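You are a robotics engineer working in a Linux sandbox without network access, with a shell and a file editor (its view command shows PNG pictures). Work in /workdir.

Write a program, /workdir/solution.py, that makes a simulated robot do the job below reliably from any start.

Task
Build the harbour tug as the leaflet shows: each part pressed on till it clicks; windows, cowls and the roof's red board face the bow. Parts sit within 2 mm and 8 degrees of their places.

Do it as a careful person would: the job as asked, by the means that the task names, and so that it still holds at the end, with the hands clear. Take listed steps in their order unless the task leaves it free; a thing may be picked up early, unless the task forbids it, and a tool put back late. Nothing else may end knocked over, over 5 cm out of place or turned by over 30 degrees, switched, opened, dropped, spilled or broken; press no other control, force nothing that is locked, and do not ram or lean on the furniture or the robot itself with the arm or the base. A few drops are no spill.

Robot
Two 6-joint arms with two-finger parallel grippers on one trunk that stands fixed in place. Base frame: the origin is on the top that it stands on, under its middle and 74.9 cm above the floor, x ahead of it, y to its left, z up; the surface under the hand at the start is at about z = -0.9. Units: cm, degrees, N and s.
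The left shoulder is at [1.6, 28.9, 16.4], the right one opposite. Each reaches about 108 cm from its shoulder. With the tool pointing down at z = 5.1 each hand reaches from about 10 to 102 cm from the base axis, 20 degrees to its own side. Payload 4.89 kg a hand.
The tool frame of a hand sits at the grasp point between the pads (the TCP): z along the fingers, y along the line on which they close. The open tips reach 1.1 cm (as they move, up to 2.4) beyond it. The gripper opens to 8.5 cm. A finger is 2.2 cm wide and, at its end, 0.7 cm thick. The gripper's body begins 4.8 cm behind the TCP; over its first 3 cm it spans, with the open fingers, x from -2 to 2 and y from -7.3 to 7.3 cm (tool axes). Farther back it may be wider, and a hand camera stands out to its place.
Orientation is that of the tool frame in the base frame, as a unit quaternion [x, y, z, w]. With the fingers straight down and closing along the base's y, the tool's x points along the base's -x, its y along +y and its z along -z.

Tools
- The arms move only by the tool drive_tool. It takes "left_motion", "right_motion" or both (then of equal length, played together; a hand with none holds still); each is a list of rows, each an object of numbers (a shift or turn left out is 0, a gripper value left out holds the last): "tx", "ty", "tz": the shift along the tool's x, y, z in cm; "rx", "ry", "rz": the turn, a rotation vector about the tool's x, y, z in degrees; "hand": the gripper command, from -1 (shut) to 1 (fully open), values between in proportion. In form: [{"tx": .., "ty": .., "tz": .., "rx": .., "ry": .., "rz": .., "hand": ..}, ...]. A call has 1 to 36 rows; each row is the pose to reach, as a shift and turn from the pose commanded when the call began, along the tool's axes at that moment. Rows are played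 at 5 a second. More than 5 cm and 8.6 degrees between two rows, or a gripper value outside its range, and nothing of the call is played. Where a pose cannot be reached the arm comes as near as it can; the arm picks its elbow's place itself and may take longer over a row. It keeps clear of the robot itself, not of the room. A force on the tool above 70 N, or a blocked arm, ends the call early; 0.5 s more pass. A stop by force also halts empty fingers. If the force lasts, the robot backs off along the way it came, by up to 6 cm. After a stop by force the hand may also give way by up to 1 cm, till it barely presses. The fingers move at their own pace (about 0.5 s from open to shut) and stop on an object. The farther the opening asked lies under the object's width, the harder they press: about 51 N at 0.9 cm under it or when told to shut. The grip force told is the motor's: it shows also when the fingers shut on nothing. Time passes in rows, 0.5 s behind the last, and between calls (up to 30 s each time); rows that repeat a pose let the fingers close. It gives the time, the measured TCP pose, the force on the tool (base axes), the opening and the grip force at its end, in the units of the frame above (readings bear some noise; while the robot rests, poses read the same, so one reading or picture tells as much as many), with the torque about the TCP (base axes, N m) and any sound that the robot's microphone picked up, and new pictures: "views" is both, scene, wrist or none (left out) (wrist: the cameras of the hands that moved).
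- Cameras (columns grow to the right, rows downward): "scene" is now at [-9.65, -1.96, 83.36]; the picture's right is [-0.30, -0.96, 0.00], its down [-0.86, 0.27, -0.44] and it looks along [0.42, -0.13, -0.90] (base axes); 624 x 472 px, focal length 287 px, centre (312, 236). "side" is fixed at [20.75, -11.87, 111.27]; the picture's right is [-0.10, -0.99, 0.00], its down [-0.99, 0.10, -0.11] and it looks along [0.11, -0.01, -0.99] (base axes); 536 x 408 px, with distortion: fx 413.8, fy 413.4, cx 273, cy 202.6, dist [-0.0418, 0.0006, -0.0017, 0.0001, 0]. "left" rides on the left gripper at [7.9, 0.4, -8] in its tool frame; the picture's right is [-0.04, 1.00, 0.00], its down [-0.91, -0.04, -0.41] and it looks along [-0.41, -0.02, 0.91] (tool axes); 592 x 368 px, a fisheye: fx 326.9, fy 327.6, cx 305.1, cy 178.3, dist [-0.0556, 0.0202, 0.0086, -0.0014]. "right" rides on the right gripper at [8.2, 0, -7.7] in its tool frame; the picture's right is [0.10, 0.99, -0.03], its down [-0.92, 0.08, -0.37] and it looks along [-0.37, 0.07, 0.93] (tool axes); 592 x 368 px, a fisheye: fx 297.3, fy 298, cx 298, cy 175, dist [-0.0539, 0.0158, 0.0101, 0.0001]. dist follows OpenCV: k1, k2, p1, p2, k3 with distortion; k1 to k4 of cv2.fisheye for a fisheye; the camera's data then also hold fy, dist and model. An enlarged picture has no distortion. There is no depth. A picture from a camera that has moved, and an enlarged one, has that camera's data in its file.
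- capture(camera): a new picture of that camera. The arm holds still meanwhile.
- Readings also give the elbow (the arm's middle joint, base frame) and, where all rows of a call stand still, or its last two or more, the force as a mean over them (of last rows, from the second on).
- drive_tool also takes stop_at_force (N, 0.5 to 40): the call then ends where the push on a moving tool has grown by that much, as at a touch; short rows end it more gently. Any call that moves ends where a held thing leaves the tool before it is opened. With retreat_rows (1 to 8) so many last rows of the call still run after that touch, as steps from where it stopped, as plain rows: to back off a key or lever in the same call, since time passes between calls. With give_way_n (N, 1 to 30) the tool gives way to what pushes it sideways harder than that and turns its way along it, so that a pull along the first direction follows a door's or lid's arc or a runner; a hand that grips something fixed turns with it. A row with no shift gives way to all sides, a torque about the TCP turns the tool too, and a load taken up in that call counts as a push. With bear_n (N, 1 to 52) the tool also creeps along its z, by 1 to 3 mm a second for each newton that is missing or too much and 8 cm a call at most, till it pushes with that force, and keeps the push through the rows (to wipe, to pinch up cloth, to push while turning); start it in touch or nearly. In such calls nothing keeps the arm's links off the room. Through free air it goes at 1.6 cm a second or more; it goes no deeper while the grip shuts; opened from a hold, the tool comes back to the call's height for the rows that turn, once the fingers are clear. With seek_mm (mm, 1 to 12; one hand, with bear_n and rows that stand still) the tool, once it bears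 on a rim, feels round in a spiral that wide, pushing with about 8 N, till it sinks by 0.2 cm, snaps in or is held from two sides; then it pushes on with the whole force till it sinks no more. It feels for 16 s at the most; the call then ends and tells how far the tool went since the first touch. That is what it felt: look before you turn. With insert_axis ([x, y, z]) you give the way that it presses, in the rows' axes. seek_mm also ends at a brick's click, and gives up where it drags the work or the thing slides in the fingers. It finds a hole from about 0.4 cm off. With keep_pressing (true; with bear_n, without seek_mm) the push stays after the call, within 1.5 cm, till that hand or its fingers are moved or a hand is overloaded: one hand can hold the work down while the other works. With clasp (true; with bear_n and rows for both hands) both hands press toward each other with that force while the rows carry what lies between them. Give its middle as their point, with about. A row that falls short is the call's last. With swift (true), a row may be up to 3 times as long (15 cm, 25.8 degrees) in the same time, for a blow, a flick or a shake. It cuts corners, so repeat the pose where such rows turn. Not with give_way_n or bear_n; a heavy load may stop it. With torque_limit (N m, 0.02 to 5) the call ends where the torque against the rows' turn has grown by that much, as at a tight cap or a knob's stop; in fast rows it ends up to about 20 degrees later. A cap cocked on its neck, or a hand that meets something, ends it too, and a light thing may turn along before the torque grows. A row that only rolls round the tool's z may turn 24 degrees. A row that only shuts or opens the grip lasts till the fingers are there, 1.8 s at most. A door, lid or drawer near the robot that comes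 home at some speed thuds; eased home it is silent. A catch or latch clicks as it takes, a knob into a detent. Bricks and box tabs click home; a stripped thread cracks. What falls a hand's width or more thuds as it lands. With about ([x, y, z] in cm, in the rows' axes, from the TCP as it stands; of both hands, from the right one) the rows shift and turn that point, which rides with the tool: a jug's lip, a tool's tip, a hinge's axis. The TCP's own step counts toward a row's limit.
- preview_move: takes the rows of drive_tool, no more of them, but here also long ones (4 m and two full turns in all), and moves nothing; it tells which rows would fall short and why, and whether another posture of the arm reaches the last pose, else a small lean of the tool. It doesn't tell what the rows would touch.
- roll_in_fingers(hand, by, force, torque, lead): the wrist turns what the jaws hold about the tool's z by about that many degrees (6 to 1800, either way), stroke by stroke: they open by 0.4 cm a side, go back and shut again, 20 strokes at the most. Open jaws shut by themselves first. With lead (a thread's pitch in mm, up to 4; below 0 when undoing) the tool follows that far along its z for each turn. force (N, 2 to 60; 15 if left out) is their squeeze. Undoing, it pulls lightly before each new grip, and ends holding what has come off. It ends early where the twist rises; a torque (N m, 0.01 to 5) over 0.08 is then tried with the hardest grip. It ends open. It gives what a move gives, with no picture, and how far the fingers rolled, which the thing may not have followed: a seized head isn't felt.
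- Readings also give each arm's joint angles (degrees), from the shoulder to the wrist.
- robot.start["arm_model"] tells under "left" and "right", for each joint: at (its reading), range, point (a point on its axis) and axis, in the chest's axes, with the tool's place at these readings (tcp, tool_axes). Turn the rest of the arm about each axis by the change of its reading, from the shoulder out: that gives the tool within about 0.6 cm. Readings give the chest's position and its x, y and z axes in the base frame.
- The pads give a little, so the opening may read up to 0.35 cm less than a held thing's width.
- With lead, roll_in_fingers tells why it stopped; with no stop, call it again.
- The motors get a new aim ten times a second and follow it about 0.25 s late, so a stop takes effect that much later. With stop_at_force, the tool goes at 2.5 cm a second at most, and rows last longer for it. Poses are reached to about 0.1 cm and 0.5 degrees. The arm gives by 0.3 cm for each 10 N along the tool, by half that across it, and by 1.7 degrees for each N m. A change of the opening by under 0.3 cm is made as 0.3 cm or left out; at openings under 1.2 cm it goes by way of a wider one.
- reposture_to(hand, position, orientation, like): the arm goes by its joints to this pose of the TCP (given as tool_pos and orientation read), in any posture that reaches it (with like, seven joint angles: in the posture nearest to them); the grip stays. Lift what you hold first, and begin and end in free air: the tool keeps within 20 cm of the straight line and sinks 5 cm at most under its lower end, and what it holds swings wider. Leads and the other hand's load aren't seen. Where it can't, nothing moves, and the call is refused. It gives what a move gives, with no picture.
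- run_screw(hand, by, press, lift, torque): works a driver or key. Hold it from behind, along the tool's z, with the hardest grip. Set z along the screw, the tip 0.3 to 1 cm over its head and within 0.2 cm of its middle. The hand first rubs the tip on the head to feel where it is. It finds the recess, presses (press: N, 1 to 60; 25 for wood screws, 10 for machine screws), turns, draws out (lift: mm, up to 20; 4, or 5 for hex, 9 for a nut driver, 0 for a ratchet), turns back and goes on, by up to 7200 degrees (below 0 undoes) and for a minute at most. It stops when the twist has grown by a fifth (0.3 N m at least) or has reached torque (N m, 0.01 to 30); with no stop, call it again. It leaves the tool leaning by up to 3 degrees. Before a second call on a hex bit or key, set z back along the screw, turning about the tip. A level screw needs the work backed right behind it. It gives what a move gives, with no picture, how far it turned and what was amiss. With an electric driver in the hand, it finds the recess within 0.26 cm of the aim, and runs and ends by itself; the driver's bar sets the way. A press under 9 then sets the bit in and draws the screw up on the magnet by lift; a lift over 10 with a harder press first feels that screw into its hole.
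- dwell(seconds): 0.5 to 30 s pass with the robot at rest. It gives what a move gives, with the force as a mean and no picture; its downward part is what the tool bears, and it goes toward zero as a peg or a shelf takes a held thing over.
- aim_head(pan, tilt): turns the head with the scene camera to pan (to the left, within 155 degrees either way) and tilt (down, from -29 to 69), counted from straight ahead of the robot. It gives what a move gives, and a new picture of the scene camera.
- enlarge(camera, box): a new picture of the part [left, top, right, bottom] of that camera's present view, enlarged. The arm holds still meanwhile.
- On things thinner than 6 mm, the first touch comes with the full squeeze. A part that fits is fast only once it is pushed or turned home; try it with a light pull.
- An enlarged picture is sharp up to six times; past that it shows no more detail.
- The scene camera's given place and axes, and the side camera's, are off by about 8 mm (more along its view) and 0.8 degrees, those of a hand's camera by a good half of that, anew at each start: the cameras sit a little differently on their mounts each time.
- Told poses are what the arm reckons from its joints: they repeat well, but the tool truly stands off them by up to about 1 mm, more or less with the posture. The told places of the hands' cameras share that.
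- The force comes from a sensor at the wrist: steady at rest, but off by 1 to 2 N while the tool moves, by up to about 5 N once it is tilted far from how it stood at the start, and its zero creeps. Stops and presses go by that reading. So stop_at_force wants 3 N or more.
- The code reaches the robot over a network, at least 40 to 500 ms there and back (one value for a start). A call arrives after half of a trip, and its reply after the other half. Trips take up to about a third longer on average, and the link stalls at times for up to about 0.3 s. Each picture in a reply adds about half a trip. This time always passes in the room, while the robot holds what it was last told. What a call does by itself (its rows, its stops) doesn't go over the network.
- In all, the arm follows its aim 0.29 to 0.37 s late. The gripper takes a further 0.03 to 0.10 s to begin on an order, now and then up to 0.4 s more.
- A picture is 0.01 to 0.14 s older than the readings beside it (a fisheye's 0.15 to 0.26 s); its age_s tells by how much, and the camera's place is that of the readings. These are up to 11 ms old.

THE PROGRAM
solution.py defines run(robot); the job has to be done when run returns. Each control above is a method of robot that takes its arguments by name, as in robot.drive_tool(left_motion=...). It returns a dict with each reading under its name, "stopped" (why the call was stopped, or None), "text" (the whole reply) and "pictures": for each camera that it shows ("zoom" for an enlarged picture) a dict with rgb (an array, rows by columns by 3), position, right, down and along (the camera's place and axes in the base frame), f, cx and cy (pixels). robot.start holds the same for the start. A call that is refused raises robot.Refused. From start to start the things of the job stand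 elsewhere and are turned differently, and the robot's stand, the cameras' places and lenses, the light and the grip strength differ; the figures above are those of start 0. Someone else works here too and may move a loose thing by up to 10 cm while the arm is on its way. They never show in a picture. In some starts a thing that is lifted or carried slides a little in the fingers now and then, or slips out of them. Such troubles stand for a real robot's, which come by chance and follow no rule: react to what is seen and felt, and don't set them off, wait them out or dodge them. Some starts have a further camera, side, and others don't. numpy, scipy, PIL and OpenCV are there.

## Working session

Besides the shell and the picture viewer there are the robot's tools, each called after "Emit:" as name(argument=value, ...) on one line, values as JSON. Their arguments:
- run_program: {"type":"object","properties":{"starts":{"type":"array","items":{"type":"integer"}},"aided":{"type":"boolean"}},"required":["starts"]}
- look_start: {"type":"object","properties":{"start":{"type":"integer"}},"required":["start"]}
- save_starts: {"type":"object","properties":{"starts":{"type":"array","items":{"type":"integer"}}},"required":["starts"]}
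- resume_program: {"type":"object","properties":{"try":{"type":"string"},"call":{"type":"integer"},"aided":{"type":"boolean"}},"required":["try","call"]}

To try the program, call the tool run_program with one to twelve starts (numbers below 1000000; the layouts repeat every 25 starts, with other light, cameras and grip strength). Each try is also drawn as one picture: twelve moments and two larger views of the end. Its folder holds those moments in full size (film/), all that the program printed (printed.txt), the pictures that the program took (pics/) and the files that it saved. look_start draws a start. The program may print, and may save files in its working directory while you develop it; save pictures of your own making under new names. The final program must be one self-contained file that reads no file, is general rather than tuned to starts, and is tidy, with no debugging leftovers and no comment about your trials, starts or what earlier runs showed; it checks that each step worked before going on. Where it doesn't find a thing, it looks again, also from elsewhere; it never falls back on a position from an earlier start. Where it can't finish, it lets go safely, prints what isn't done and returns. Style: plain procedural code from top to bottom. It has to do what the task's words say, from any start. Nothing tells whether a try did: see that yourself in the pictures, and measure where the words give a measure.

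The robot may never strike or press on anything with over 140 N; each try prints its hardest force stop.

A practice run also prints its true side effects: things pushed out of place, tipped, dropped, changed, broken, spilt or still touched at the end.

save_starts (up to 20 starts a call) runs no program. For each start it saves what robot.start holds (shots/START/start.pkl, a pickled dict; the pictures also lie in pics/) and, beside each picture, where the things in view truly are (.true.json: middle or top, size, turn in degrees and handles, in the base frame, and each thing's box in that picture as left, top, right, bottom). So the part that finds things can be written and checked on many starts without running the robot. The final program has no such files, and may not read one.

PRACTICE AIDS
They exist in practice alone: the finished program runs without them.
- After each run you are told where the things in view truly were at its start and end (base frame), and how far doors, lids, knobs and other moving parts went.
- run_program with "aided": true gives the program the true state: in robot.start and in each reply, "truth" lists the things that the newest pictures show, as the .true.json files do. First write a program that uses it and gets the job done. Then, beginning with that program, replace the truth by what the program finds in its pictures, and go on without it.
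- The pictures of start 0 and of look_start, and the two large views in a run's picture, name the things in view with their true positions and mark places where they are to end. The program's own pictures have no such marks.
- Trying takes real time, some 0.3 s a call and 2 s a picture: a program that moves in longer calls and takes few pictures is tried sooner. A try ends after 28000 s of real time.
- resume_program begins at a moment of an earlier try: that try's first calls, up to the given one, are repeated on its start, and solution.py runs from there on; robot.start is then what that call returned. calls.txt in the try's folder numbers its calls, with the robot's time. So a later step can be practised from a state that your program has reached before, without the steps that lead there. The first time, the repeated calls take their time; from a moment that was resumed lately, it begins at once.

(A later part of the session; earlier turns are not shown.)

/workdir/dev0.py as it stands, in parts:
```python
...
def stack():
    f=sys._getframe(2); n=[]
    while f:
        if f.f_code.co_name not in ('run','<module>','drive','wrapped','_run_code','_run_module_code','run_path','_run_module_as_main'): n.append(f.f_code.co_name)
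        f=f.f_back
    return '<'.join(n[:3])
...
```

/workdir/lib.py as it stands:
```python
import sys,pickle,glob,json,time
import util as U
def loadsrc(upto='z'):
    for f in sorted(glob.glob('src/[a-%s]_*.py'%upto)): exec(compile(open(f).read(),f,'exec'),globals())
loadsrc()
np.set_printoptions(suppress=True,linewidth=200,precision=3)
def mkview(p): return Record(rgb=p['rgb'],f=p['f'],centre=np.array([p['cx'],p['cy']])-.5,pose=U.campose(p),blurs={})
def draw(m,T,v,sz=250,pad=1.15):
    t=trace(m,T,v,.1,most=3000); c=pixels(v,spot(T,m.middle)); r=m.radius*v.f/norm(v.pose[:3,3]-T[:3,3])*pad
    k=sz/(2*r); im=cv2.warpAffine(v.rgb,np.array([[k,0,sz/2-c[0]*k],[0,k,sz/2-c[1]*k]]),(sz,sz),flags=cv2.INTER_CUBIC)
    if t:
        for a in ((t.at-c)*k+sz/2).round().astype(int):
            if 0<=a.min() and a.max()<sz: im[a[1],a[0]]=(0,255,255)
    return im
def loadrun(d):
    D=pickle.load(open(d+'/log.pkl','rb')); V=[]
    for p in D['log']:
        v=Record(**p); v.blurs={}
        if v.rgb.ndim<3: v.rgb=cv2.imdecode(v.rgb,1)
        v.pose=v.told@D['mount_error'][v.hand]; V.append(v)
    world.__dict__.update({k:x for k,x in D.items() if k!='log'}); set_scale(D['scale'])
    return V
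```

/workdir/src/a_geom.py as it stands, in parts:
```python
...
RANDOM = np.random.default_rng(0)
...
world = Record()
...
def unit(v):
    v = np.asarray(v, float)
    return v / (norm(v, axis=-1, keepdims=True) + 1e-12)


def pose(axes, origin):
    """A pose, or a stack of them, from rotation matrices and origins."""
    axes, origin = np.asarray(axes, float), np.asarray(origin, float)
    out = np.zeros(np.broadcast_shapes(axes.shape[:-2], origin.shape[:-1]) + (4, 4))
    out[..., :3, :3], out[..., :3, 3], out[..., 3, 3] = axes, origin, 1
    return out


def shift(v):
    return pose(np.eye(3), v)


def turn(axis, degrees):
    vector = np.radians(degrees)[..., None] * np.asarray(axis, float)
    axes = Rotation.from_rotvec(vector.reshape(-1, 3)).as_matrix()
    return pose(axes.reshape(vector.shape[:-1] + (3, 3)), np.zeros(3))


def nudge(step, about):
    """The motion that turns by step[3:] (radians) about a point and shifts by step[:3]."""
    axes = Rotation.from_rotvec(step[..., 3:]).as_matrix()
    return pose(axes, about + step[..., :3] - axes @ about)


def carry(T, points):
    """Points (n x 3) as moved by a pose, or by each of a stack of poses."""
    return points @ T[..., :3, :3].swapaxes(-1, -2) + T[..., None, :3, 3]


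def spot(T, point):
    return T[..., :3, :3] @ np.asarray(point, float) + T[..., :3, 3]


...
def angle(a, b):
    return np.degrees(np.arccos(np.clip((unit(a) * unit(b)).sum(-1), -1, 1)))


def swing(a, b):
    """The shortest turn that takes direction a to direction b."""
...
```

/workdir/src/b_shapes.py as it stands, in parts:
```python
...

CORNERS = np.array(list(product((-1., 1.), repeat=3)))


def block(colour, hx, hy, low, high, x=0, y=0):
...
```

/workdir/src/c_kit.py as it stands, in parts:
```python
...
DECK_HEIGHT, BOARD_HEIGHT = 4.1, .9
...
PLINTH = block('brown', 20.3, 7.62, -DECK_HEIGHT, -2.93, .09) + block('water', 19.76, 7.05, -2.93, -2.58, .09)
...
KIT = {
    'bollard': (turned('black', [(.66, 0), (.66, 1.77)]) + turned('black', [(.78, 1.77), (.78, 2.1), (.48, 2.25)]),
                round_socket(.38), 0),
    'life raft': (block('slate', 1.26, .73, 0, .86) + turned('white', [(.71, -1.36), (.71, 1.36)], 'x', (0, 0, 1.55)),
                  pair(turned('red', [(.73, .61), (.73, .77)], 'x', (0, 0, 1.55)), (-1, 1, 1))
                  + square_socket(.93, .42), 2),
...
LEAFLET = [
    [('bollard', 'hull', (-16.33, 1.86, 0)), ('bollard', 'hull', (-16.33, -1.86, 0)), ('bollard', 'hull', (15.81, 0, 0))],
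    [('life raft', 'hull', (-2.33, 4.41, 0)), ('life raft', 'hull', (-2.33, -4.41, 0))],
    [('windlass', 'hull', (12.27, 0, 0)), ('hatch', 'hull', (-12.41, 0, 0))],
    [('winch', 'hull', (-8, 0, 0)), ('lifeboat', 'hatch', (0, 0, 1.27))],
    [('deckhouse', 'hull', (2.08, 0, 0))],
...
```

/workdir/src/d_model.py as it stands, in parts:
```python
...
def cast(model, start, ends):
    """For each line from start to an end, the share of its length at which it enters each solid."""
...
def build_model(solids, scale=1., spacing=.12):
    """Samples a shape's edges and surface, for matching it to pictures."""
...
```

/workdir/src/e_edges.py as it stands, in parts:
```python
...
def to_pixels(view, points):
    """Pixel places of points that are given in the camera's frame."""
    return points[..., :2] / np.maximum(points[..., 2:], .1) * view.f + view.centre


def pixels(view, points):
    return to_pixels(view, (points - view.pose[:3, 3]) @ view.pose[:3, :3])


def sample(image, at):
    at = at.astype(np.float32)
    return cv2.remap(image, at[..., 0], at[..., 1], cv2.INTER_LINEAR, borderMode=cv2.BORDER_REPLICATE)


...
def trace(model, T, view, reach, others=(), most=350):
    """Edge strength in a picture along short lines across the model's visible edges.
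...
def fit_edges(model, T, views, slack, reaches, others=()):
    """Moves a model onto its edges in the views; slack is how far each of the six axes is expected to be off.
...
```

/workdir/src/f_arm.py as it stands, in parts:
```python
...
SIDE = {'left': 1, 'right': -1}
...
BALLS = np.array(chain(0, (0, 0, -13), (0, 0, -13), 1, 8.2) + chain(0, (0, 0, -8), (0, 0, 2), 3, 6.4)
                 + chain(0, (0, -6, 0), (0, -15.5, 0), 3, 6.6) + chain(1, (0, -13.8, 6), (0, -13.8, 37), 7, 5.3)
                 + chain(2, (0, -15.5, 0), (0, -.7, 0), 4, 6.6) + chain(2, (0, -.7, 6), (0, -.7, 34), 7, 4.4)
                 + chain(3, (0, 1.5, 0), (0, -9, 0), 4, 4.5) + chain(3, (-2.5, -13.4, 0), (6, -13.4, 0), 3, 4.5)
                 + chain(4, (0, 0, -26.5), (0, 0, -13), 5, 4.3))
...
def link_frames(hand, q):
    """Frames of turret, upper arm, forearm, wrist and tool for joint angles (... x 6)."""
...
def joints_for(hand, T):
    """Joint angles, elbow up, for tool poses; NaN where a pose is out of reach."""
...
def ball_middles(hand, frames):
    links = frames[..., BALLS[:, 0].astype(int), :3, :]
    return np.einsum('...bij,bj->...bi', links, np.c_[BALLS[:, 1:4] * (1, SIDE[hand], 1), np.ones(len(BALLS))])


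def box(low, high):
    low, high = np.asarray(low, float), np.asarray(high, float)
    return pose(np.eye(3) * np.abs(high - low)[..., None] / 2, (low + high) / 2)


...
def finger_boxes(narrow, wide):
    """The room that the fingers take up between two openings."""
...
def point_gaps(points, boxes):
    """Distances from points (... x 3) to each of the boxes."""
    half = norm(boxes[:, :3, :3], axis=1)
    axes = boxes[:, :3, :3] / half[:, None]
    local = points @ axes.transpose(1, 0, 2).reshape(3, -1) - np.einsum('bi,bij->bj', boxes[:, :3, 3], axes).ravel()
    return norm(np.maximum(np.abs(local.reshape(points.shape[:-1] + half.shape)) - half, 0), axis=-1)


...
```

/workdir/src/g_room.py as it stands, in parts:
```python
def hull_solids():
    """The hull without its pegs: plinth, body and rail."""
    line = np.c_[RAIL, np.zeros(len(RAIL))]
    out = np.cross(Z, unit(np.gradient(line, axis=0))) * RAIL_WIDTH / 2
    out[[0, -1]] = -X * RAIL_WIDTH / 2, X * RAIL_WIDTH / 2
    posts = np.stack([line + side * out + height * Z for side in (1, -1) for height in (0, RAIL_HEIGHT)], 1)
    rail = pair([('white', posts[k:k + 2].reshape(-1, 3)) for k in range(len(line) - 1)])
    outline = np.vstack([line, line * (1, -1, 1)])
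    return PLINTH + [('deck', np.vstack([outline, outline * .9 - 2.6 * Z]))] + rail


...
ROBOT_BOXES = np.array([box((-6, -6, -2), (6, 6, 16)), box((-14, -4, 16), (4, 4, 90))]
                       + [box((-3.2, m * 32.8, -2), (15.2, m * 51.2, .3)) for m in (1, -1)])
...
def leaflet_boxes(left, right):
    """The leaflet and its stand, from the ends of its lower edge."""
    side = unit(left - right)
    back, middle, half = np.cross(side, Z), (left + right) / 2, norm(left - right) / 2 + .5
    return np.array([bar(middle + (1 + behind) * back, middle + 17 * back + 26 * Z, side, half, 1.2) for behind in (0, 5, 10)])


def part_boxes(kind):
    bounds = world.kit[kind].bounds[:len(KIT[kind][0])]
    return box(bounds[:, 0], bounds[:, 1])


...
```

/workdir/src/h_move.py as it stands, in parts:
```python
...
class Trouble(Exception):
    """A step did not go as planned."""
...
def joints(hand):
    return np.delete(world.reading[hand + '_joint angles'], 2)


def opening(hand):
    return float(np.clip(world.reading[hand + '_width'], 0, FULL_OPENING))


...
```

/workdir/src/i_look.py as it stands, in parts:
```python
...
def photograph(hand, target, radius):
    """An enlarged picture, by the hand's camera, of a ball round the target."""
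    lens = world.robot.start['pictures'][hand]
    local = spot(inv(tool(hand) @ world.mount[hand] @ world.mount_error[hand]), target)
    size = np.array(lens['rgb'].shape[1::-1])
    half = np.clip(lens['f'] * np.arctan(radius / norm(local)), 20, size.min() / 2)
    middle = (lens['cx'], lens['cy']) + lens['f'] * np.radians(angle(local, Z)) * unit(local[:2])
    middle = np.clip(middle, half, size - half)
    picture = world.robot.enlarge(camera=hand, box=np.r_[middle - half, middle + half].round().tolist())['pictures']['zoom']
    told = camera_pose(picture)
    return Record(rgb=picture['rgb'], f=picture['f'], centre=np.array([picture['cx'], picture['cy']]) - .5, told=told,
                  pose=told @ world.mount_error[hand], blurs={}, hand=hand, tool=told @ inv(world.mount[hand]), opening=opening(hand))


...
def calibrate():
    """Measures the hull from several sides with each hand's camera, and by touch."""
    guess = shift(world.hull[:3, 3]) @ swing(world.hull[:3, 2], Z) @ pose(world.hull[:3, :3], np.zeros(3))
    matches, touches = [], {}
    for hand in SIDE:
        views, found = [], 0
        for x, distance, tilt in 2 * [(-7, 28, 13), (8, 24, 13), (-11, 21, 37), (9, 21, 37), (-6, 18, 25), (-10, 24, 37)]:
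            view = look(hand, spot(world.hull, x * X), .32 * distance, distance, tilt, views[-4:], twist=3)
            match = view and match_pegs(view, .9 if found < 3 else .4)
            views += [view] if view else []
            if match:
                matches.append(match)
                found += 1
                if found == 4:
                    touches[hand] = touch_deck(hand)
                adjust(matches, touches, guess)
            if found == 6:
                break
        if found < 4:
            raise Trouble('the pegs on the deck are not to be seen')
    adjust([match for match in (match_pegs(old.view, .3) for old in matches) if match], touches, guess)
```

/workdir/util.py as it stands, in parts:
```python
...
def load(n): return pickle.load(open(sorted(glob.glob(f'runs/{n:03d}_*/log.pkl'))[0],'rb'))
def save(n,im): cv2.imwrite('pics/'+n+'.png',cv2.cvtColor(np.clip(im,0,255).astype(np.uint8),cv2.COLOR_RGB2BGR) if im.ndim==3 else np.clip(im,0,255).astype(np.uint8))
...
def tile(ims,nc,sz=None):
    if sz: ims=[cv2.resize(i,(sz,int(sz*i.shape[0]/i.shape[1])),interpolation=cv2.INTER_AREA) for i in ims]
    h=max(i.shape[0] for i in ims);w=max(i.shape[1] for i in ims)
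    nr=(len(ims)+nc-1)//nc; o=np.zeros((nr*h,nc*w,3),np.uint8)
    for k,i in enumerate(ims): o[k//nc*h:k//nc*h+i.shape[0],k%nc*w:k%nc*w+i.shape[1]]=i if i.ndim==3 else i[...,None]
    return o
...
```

View /workdir/pics/a.png

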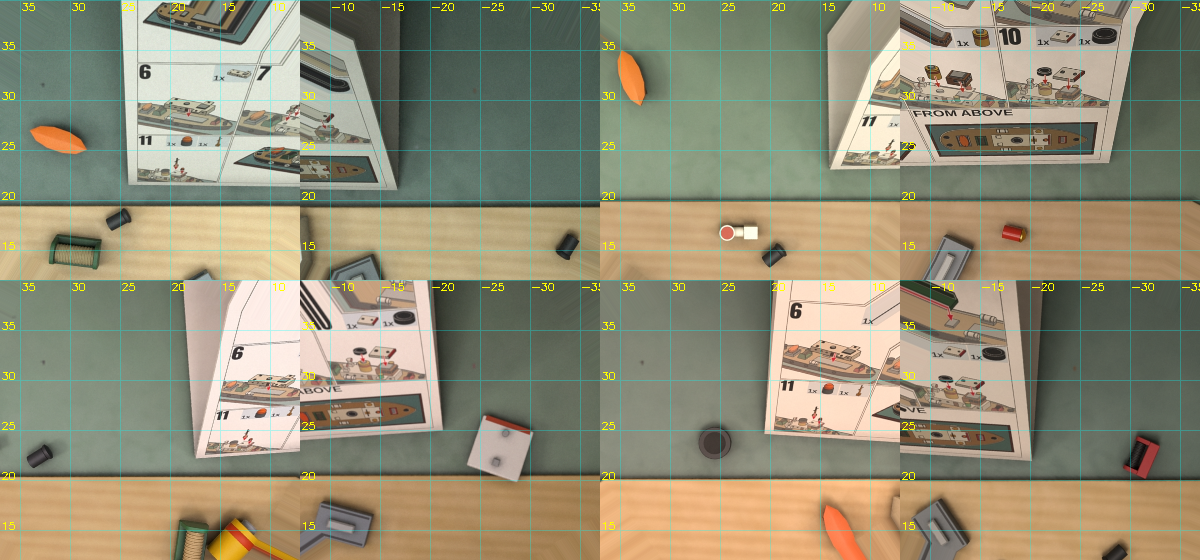

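```bash
cd /workdir && cat > src/j_colour.py <<'EOF'
# ---------------------------------------------------------------- colours, and the bench

# Colours as tints: logarithms of red to green, of blue to green, and of green, taken against the grey of the pegs.
# The last two figures are how much hue and brightness scatter.
TINTS = {
    'table': (-.13, -.08, -.4, .035, .22), 'wood': (.15, -.27, -.15, .03, .22), 'deck': (.15, -.4, -.3, .03, .3),
    'water': (-.15, .06, -.3, .04, .3), 'peg': (0, 0, 0, .03, .3), 'hole': (0, 0, -1.3, .1, .6),
    'black': (0, 0, -1.3, .04, .35), 'slate': (-.04, .05, -.45, .035, .3), 'white': (.02, -.06, .15, .035, .3),
    'red': (.9, 0, -1, .04, .35), 'green': (-.3, -.25, -.6, .04, .35), 'lime': (-.7, -.55, -.2, .04, .3),
    'rope': (.12, -.3, -.2, .04, .35), 'brown': (.35, -.3, -.9, .04, .35), 'orange': (.6, -.6, -.3, .04, .3),
    'teak': (.4, -.35, -.7, .04, .35), 'glass': (-.1, .1, -1.2, .06, .4), 'yellow': (.27, -.9, -.05, .04, .3),
    'brass': (.2, -.7, -.3, .04, .35), 'amber': (.55, -.8, -.4, .04, .3)}
COLOURS = list(TINTS)
HIDDEN = len(COLOURS)


def tint(rgb):
    r, g, b = np.moveaxis(np.log(np.float32(rgb) + 5), -1, 0)
    return np.stack([r - g, b - g, g], -1)


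def likeness(tints, colour):
    """How well tints match a colour, from 0 to 1. Strong colours scatter more, most of all in their strength."""
    hue, strength = unit(colour[:2]) if any(colour[:2]) else np.array([1., 0]), norm(colour[:2])
    axes = np.array([(*hue, 0), (-hue[1], hue[0], 0), Z]).T / (colour[3] + .17 * strength, colour[3] + .07 * strength, colour[4])
    distance = np.square((tints - np.float32(colour[:3])) @ np.float32(axes)).sum(-1)
    return 1 / (1 + np.square(distance / 8))


def typical_tint(tints, colour):
    """A surface's colour as these samples show it; known so, it scatters less."""
    alike = tints[likeness(tints, colour) > .3]
    if len(alike) < 200:
        return colour
    r, b, g = np.median(alike, axis=0)
    return r, b, g - .1, .016, colour[4]


def peg_tint(views):
    tops = carry(world.hull, world.peg_model.skin[world.peg_model.normal[:, 2] > .99])
    samples = []
    for view in views:
        at = pixels(view, tops)
        samples.append(sample(view.rgb, at[None])[0][((at > 0) & (at < len(view.rgb))).all(1)])
    return np.median(tint(np.vstack(samples)), axis=0)


def paint(image, view, points, value):
    """Fills the outline of a convex solid in a picture."""
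    local = carry(inv(view.pose), points)
    if (local[:, 2] > 3).any():
        at = to_pixels(view, local[local[:, 2] > 3])
        cv2.fillConvexPoly(image, cv2.convexHull(at.clip(-3e4, 3e4).round().astype(np.int32)), value)


def robot_mask(view):
    mask = np.zeros(view.rgb.shape[:2], np.uint8)
    for corners in carry(np.concatenate([view.tool @ finger_boxes(view.opening, view.opening), ROBOT_BOXES]), CORNERS):
        paint(mask, view, corners, 1)
    for hand, q in view.joints.items():
        for middle, radius in zip(ball_middles(hand, link_frames(hand, q)), BALLS[:, 4]):
            if spot(inv(view.pose), middle)[2] > radius + 4:
                paint(mask, view, middle + radius * DIRECTIONS, 1)
    return mask


def survey_map(views, height):
    """The tints in the views, laid on a level plane: a stack of maps with the bench's x along the columns."""
    maps = []
    for view in views:
        at = pixels(view, carry(world.bench, MAP_POINTS + height * Z))
        seen = ((at > 0) & (at < len(view.rgb) - 1)).all(-1) & (sample(robot_mask(view), at) == 0)
        tints = tint(sample(cv2.GaussianBlur(view.rgb, (0, 0), 1.5), at)) - world.grey[view.hand]
        maps.append(np.where(seen[..., None], tints, np.nan))
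    return np.array(maps)


def best_rectangle(evidence, low, high):
    """The frame and the corners of the slightly turned rectangle that holds the most evidence; low to high is surely inside."""
    best = (-np.inf,)
    core = ((np.array([low, high]) - MAP_POINTS[0, 0, :2]) / MAP_STEP).astype(int)
    for yaw in np.arange(-8, 8, .2):
        turned_map = sample(np.nan_to_num(evidence), (carry(turn(Z, yaw), MAP_POINTS) - MAP_POINTS[0, 0]) / MAP_STEP)
        sums = turned_map[core[0, 1]:core[1, 1]].sum(0).cumsum(), turned_map[:, core[0, 0]:core[1, 0]].sum(1).cumsum()
        ends = 1 + np.array([(s[:a].argmin(), b + s[b:].argmax()) for s, a, b in zip(sums, *core)]).T
        total = turned_map[ends[0, 1]:ends[1, 1], ends[0, 0]:ends[1, 0]].sum()
        if total > best[0]:
            best = total, world.bench @ turn(Z, yaw), *(MAP_POINTS[0, 0, :2] + (ends - .5) * MAP_STEP)
    return best[1:]


def map_bench(views):
    """Finds the board, the leaflet and any other large thing on the table."""
    top = -DECK_HEIGHT * world.scale
    table, shown = top - BOARD_HEIGHT, {}
    for name, height in (('wood', top), ('table', table)):
        maps = survey_map(views, height)
        world.tints[name] = typical_tint(maps[:, ::4, ::4].reshape(-1, 3), TINTS[name])
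        shown[name] = likeness(maps, (*world.tints[name][:3], .025, .3))
    wood, bare = np.fmin.reduce(shown['wood']), np.fmax.reduce(np.concatenate(list(shown.values())))
    frame, low, high = best_rectangle(wood - .5, (-4, -34), (16, 34))
    world.board = frame @ box((*low, table), (*high, top))
    frame, low, high = best_rectangle((.5 - bare) * (np.abs(MAP_POINTS[..., 0] - 24.5) < 5), (26.5, -10), (29, 10))
    leaflet = frame @ leaflet_boxes(np.array([low[0], high[1], table]), np.array([*low, table]))
    known = point_gaps(carry(world.bench, MAP_POINTS + table * Z), np.array([world.board, frame @ box((*low, -9), (60, high[1], 0))]))
    disc = cv2.getStructuringElement(cv2.MORPH_ELLIPSE, (int(7 / MAP_STEP),) * 2)
    large = cv2.morphologyEx(np.uint8((bare < .5) & (known.min(-1) > 0)), cv2.MORPH_OPEN, disc)
    clutter = []
    for row in range(0, len(large), 16):
        columns = np.flatnonzero(np.diff(np.r_[0, large[row:row + 16].mean(0) > .3, 0])).reshape(-1, 2)
        clutter += [box(MAP_POINTS[row, a] + table * Z, MAP_POINTS[row, b - 1] + (0, 16 * MAP_STEP, table + 4)) for a, b in columns]
    world.room.update(board=world.board[None], leaflet=leaflet, clutter=world.bench @ np.reshape(clutter, (-1, 4, 4)))


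def read_colours(view):
    """Adds to a view, for each colour, how much each pixel speaks for a loose part of that colour."""
    scene = [('wood', carry(world.board, CORNERS))]
    scene += [(colour, carry(world.hull, points)) for colour, points in world.hull_model.solids]
    scene += [(colour, carry(world.hull @ seat.pose, points)) for seat in world.seats if seat.filled
              for colour, points in world.kit[seat.kind].solids if colour != 'hole']
    expected = np.zeros(view.rgb.shape[:2], np.uint8)
    for corners in carry(np.concatenate([world.room['leaflet'], world.room['clutter'] @ box((-1, -1, -1), (1, 1, -.5))]), CORNERS):
        paint(expected, view, corners, HIDDEN)
    for colour, points in scene:
        paint(expected, view, points, COLOURS.index(colour))
    expected[robot_mask(view) > 0] = HIDDEN
    expected = expected[::2, ::2]
    view.tints = tint(cv2.GaussianBlur(view.rgb, (0, 0), 1)[::2, ::2]) - world.grey[view.hand]
    view.density = view.f / view.pose[2, 3] / 2
    spread = np.ones((2 * int(.25 * view.density) + 1,) * 2, np.uint8)
    view.strange = np.float32(expected != HIDDEN)
    for number in np.unique(expected[expected != HIDDEN]):
        colour, there = world.tints[COLOURS[number]], expected == number
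        if COLOURS[number] in ('table', 'wood'):
            colour = typical_tint(view.tints[there], colour)
        view.strange = np.minimum(view.strange, 1 - likeness(view.tints, colour) * cv2.dilate(np.uint8(there), spread))
    alike = np.array([likeness(view.tints, world.tints[name]) for name in COLOURS])
    view.votes = np.pad(alike * view.strange - (1 - alike) * np.where(expected == HIDDEN, .2, .6), ((0, 0), (1, 1), (1, 1)))


EOF
cat > src/k_find.py <<'EOF'
# ---------------------------------------------------------------- finding the parts

def resting_poses(model, is_round):
    """The ways in which a shape can lie on a level floor, with its middle over the origin."""
    hull, centre, poses = ConvexHull(model.corners), model.skin.mean(0), []
    faces = np.unique(hull.equations.round(3), axis=0)
    for face in faces[np.argsort(-(faces[:, :3] @ centre + faces[:, 3]))]:
        T = swing(face[:3], -Z)
        corners = carry(T, model.corners - centre)
        foot = ConvexHull(corners[corners[:, 2] < corners[:, 2].min() + .025, :2], qhull_options='QJ')
        known = any(abs(angle(T[2, :3], Z) - angle(U[2, :3], Z)) < 16 if is_round else angle(T[2, :3], U[2, :3]) < 16 for U in poses)
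        if foot.equations[:, 2].max() < .1 * corners[:, 2].min() and not known:
            poses.append(shift(-spot(T, model.middle) * (1, 1, 0) - carry(T, model.corners)[:, 2].min() * Z) @ T)
    return np.array(poses)


def build_kit():
    """Models of the parts at the kit's scale, each with what shows of it from every direction."""
    world.kit = {}
    for kind, (solids, marks, symmetry) in KIT.items():
        model = world.kit[kind] = build_model(solids + marks, world.scale)
        model.colour = np.array([COLOURS.index(colour) for colour, _ in model.solids])[model.skin_solid]
        model.rests = resting_poses(model, symmetry == 0)
        weights = np.maximum(DIRECTIONS @ model.normal[:800].T, 0)
        for weight, direction in zip(weights, DIRECTIONS):
            k = np.flatnonzero(weight)
            weight[k] *= cast(model, 200 * direction, model.skin[k] + .01 * model.normal[k]).min(1) > 1
        shares = weights.cumsum(1) / weights.sum(1, keepdims=True)
        model.shown = np.array([np.searchsorted(share, (np.arange(300) * .618034 + .001) % 1) for share in shares])
        model.shown_area = weights.mean(1) * model.area


def colour_votes(model, T, view, count):
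    """For each pose, the mean vote of the pixels that the model would cover, and the area that it would show."""
    local = inv(view.pose) @ T
    side = (np.einsum('nij,ni->nj', local[:, :3, :3], -spot(local, model.middle)) @ DIRECTIONS.T).argmax(1)
    k = model.shown[side, :count]
    at = (to_pixels(view, carry(local, model.skin[k])) / 2 + 1.5).astype(int).clip(0, view.votes.shape[1] - 1)
    return view.votes[model.colour[k], at[..., 1], at[..., 0]].mean(1), model.shown_area[side]


def colour_merit(model, T, views, count=300):
    """For each pose, the area of the pictures that the model would explain."""
    return np.mean([np.multiply(*colour_votes(model, T, view, count)) for view in views], axis=0)


def floor_height(points):
    """The height of what a thing would lie on at each of the points."""
    heights = np.full(len(points), world.board[2, 3] - BOARD_HEIGHT / 2)
    built = [seat.pose @ part_boxes(seat.kind) for seat in world.seats if seat.filled]
    boxes = np.concatenate([world.board[None], world.hull @ np.concatenate([world.hull_boxes, *built])])
    tops = boxes[:, 2, 3] + np.abs(boxes[:, 2, :3]).sum(1)
    for into, top in zip(inv(boxes), tops):
        over = np.abs(carry(into, points * (1, 1, 0) + (top - .05) * Z)).max(1) < 1
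        heights[over] = np.maximum(heights[over], top)
    return heights


def on_level(view, at, heights):
    """The points at given heights that show at given pixels."""
    rays = np.c_[(at - view.centre) / view.f, np.ones(len(at))] @ view.pose[:3, :3].T
    return view.pose[:3, 3] + rays * ((heights - view.pose[2, 3]) / rays[:, 2])[..., None]


def first_guesses(kind, views, target, radius):
    """Poses, far enough apart, in which a part of this kind would explain something in the last view."""
    model, view = world.kit[kind], views[-1]
    size = np.ptp(model.corners, axis=0).min()
    step = max(round(.2 * size * view.density), 1)
    votes = cv2.blur(view.votes[np.unique(model.colour), 1:-1, 1:-1].max(0), (step + 1, step + 1))
    at = 2. * step * np.argwhere(votes[::step, ::step] > .3)[:, ::-1]
    floors = floor_height(on_level(view, at, world.hull[2, 3] + 1))
    floors = np.where(floors > world.hull[2, 3] - 1, floors, floor_height(on_level(view, at, world.hull[2, 3] - 3)))
    near = norm((on_level(view, at, floors + 1) - target)[:, :2], axis=1) < radius
    at, floors = at[near], floors[near]
    if len(at) == 0:
        return []
    yaws = turn(Z, np.arange(0, 360, 10 if model.radius > 3.5 else 20))
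    poses = []
    for rest in model.rests:
        height = spot(rest, model.middle)[2]
        T = (shift(on_level(view, at, floors + height) - height * Z)[:, None] @ yaws @ rest).reshape(-1, 4, 4)
        poses.append(T[colour_votes(model, T, view, 20)[0] > .15])
    T = np.concatenate(poses)
    merit, guesses = colour_merit(model, T, views, 80), []
    while len(guesses) < 6 and merit.max(initial=0) > .15 * model.shown_area.mean():
        guesses.append(T[merit.argmax()])
        merit[norm(spot(T, model.middle) - spot(guesses[-1], model.middle), axis=1) < size] = 0
    return guesses


def fit_colours(model, T, views, slack):
    for scale in (1, .7, .5, .3):
        steps = RANDOM.normal(size=(120, 6)) * slack * scale
        steps[0] = 0
        merit = colour_merit(model, nudge(steps, spot(T, model.middle)) @ T, views, 160)
        T = nudge(steps[np.argsort(-merit)[:8]].mean(0), spot(T, model.middle)) @ T
    return T


def judge(kind, T, support, views):
    """A sighting of a part: how well colours and edges bear it out, and how much of the pictures it explains."""
    votes, areas = np.array([colour_votes(world.kit[kind], T[None], view, 300) for view in views])[..., 0].T
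    return Record(kind=kind, pose=T, middle=spot(T, world.kit[kind].middle), support=support, votes=votes.mean(),
                  belief=max(votes.mean(), 0) * support, merit=(votes * areas).mean() * support ** 2)


def fit_part(kind, T, views):
    """Fits a part from a rough pose, and from the like poses that come of turning it over or round."""
    model = world.kit[kind]
    slack = np.array((.15, .15, .2, .1, .1, .1) if len(views) > 1 else (.15, .15, .02, .05, .05, .1))
    T = fit_colours(model, T, views, slack)
    others = (turn(Z, np.arange(0, 360, 6))[:, None] @ model.rests).reshape(-1, 4, 4)
    others = np.concatenate([T @ turn(Z, [0, 90, 180, 270]), others])
    others = shift(spot(T, model.middle) - spot(others, model.middle)) @ others
    merit, sightings = colour_merit(model, others, views), []
    least = .6 * merit.max()
    while len(sightings) < (6 if len(views) > 1 else 2) and merit.max() > max(least, 0):
        U = others[merit.argmax()]
        turned_by = angle(others[:, :3, 0], U[:3, 0])
        turned_by = {0: 0 * turned_by, 1: turned_by, 2: np.minimum(turned_by, 180 - turned_by)}[KIT[kind][2]]
        merit[np.maximum(angle(others[:, :3, 2], U[:3, 2]), turned_by) < 30] = 0
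        U, support = fit_edges(model, fit_colours(model, U, views, slack), views, slack, (.35, .18))
        sightings.append(judge(kind, U, support, views))
    return sorted(sightings, key=lambda sighting: -sighting.merit)


def claim(part, views):
    """Takes the pixels that a part covers out of the votes."""
    for view in views:
        mask = np.zeros(view.rgb.shape[:2], np.uint8)
        for _, points in world.kit[part.kind].solids:
            paint(mask, view, carry(part.pose, points), 1)
        mask = np.pad(cv2.dilate(mask[::2, ::2], np.ones((3, 3))), 1) > 0
        view.votes[:, mask] = np.minimum(view.votes[:, mask] / 3, 0)


def recognise(views, target, radius):
    """The loose parts that the views show near a target. The sighting that explains most goes first."""
    for view in views:
        read_colours(view)
    kinds = sorted({seat.kind for seat in world.seats if not seat.filled})
    guesses = [Record(kind=kind, pose=T, support=None) for kind in kinds for T in first_guesses(kind, views, target, radius)]
    found = []
    while guesses:
        sightings = [judge(guess.kind, guess.pose, guess.support or 1.1, views) for guess in guesses]
        k = np.argmax([sighting.merit for sighting in sightings])
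        guess, best = guesses.pop(k), sightings[k]
        if guess.support is None and best.votes > .15:
            fits = fit_part(guess.kind, guess.pose, views)
            guesses += [Record(kind=fit.kind, pose=fit.pose, support=fit.support + 1e-6, rivals=fits[1:]) for fit in fits[:1]]
        elif guess.support and best.votes > .25 and best.support > .45:
            best.rivals = guess.rivals
            found.append(best)
            claim(best, views)
    return found


EOF
python - <<'EOF'
s=open('src/j_colour.py').read()
s=s.replace("HIDDEN = len(COLOURS)\n","""HIDDEN = len(COLOURS)
MAP_STEP = .125
MAP_POINTS = np.stack(np.meshgrid(np.arange(-30, 42, MAP_STEP), np.arange(-60, 62, MAP_STEP), [0.]), -1)[:, :, 0]
""")
open('src/j_colour.py','w').write(s)
s=open('src/b_shapes.py').read()
s=s.replace("repeat=3)))\n","repeat=3)))\nDIRECTIONS = unit([np.tan(np.radians(a)) for a in product(range(-45, 46, 15), repeat=3) if 45 in np.abs(a)])\n")
open('src/b_shapes.py','w').write(s)
s=open('src/g_room.py').read()
s=s.replace("return PLINTH + [('deck', np.vstack([outline, outline * .9 - 2.6 * Z]))] + rail","body = [('black', np.vstack([outline - .05 * Z, outline * .9 - 2.6 * Z])), ('deck', np.vstack([outline, outline - .1 * Z]))]\n    return PLINTH + body + rail")
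open('src/g_room.py','w').write(s)
s=open('src/i_look.py').read()
s=s.replace("opening=opening(hand))","opening=opening(hand),\n                  joints={h: joints(h) for h in SIDE})")
s=s.replace("""            raise Trouble('the pegs on the deck are not to be seen')
""","""            raise Trouble('the pegs on the deck are not to be seen')
        world.grey[hand] = peg_tint(views)
""")
open('src/i_look.py','w').write(s)
EOF
cat >> lib.py <<'EOF'
def prep(d):
    V=loadrun(d)
    for v in V:
        if not hasattr(v,'joints'): v.joints=getattr(v,'q',None) or {v.hand:joints_for(v.hand,v.tool)}
    world.bench=shift(world.hull[:3,3])@turn(Z,np.degrees(np.arctan(world.hull[1,1]/world.hull[0,1])))
    world.grey={h:peg_tint([v for v in V[1:13] if v.hand==h]) for h in SIDE}; world.tints=dict(TINTS)
    world.seats=[Record(kind=k,filled=False) for s in LEAFLET for k,_,_ in s]; world.loose=[]; world.room.pop('rest',0)
    return V[13:-1 if '015' in d else -3]
NAMES={'towing winch':'winch','engine hatch':'hatch','anchor windlass':'windlass','wheelhouse roof':'roof','signal mast':'mast','roof beacon':'beacon','smokestack crown':'crown','cowl ventilator':'cowl'}
def truth(s):
    out={}
    for f in glob.glob(f'shots/{s%25}/pics/*.true.json'):
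        for t in json.load(open(f))['things']: out[tuple(t['centre'])]=dict(t,kind=NAMES.get(t['name'],t['name']))
    return list(out.values())
DS=['runs/016_start0']+[f'runs/015_start{s}' for s in(2,4,20)]+sorted(glob.glob('runs/017_*'))
EOF
cat > t10.py <<'EOF'
from lib import *
d=DS[int(sys.argv[1])]; V=prep(d); t=time.time(); map_bench(V); print('map',time.time()-t,world.board[:3,3],norm(world.board[:3,:3],axis=0),len(world.room['clutter'])); t=time.time(); build_kit(); print('kit',time.time()-t)
print({k:angle(m.rests[:,:3,2],Z).round().tolist() for k,m in world.kit.items()})
ims=[]
for v in V:
    t=time.time(); F=recognise([v],v.target,25); print(round(time.time()-t,1),[(f.kind,round(float(f.votes),2),round(float(f.support),2)) for f in F])
    im=v.rgb.copy()
    for f in F:
        tr=trace(world.kit[f.kind],f.pose,v,.1)
        for a in tr.at.round().astype(int): cv2.circle(im,tuple(map(int,a)),1,(0,255,255),-1)
    ims+=[im,np.uint8(v.strange*255)]
U.save('a',U.tile(ims,8,170))
EOF
rm pics/a.png; export OMP_NUM_THREADS=1; python t10.py 7
```

```text
bash:  3336 Killed                     python t10.py 7
```

View /workdir/pics/a.png

```text
The path /workdir/pics/a.png does not exist. Please provide a valid path.
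```

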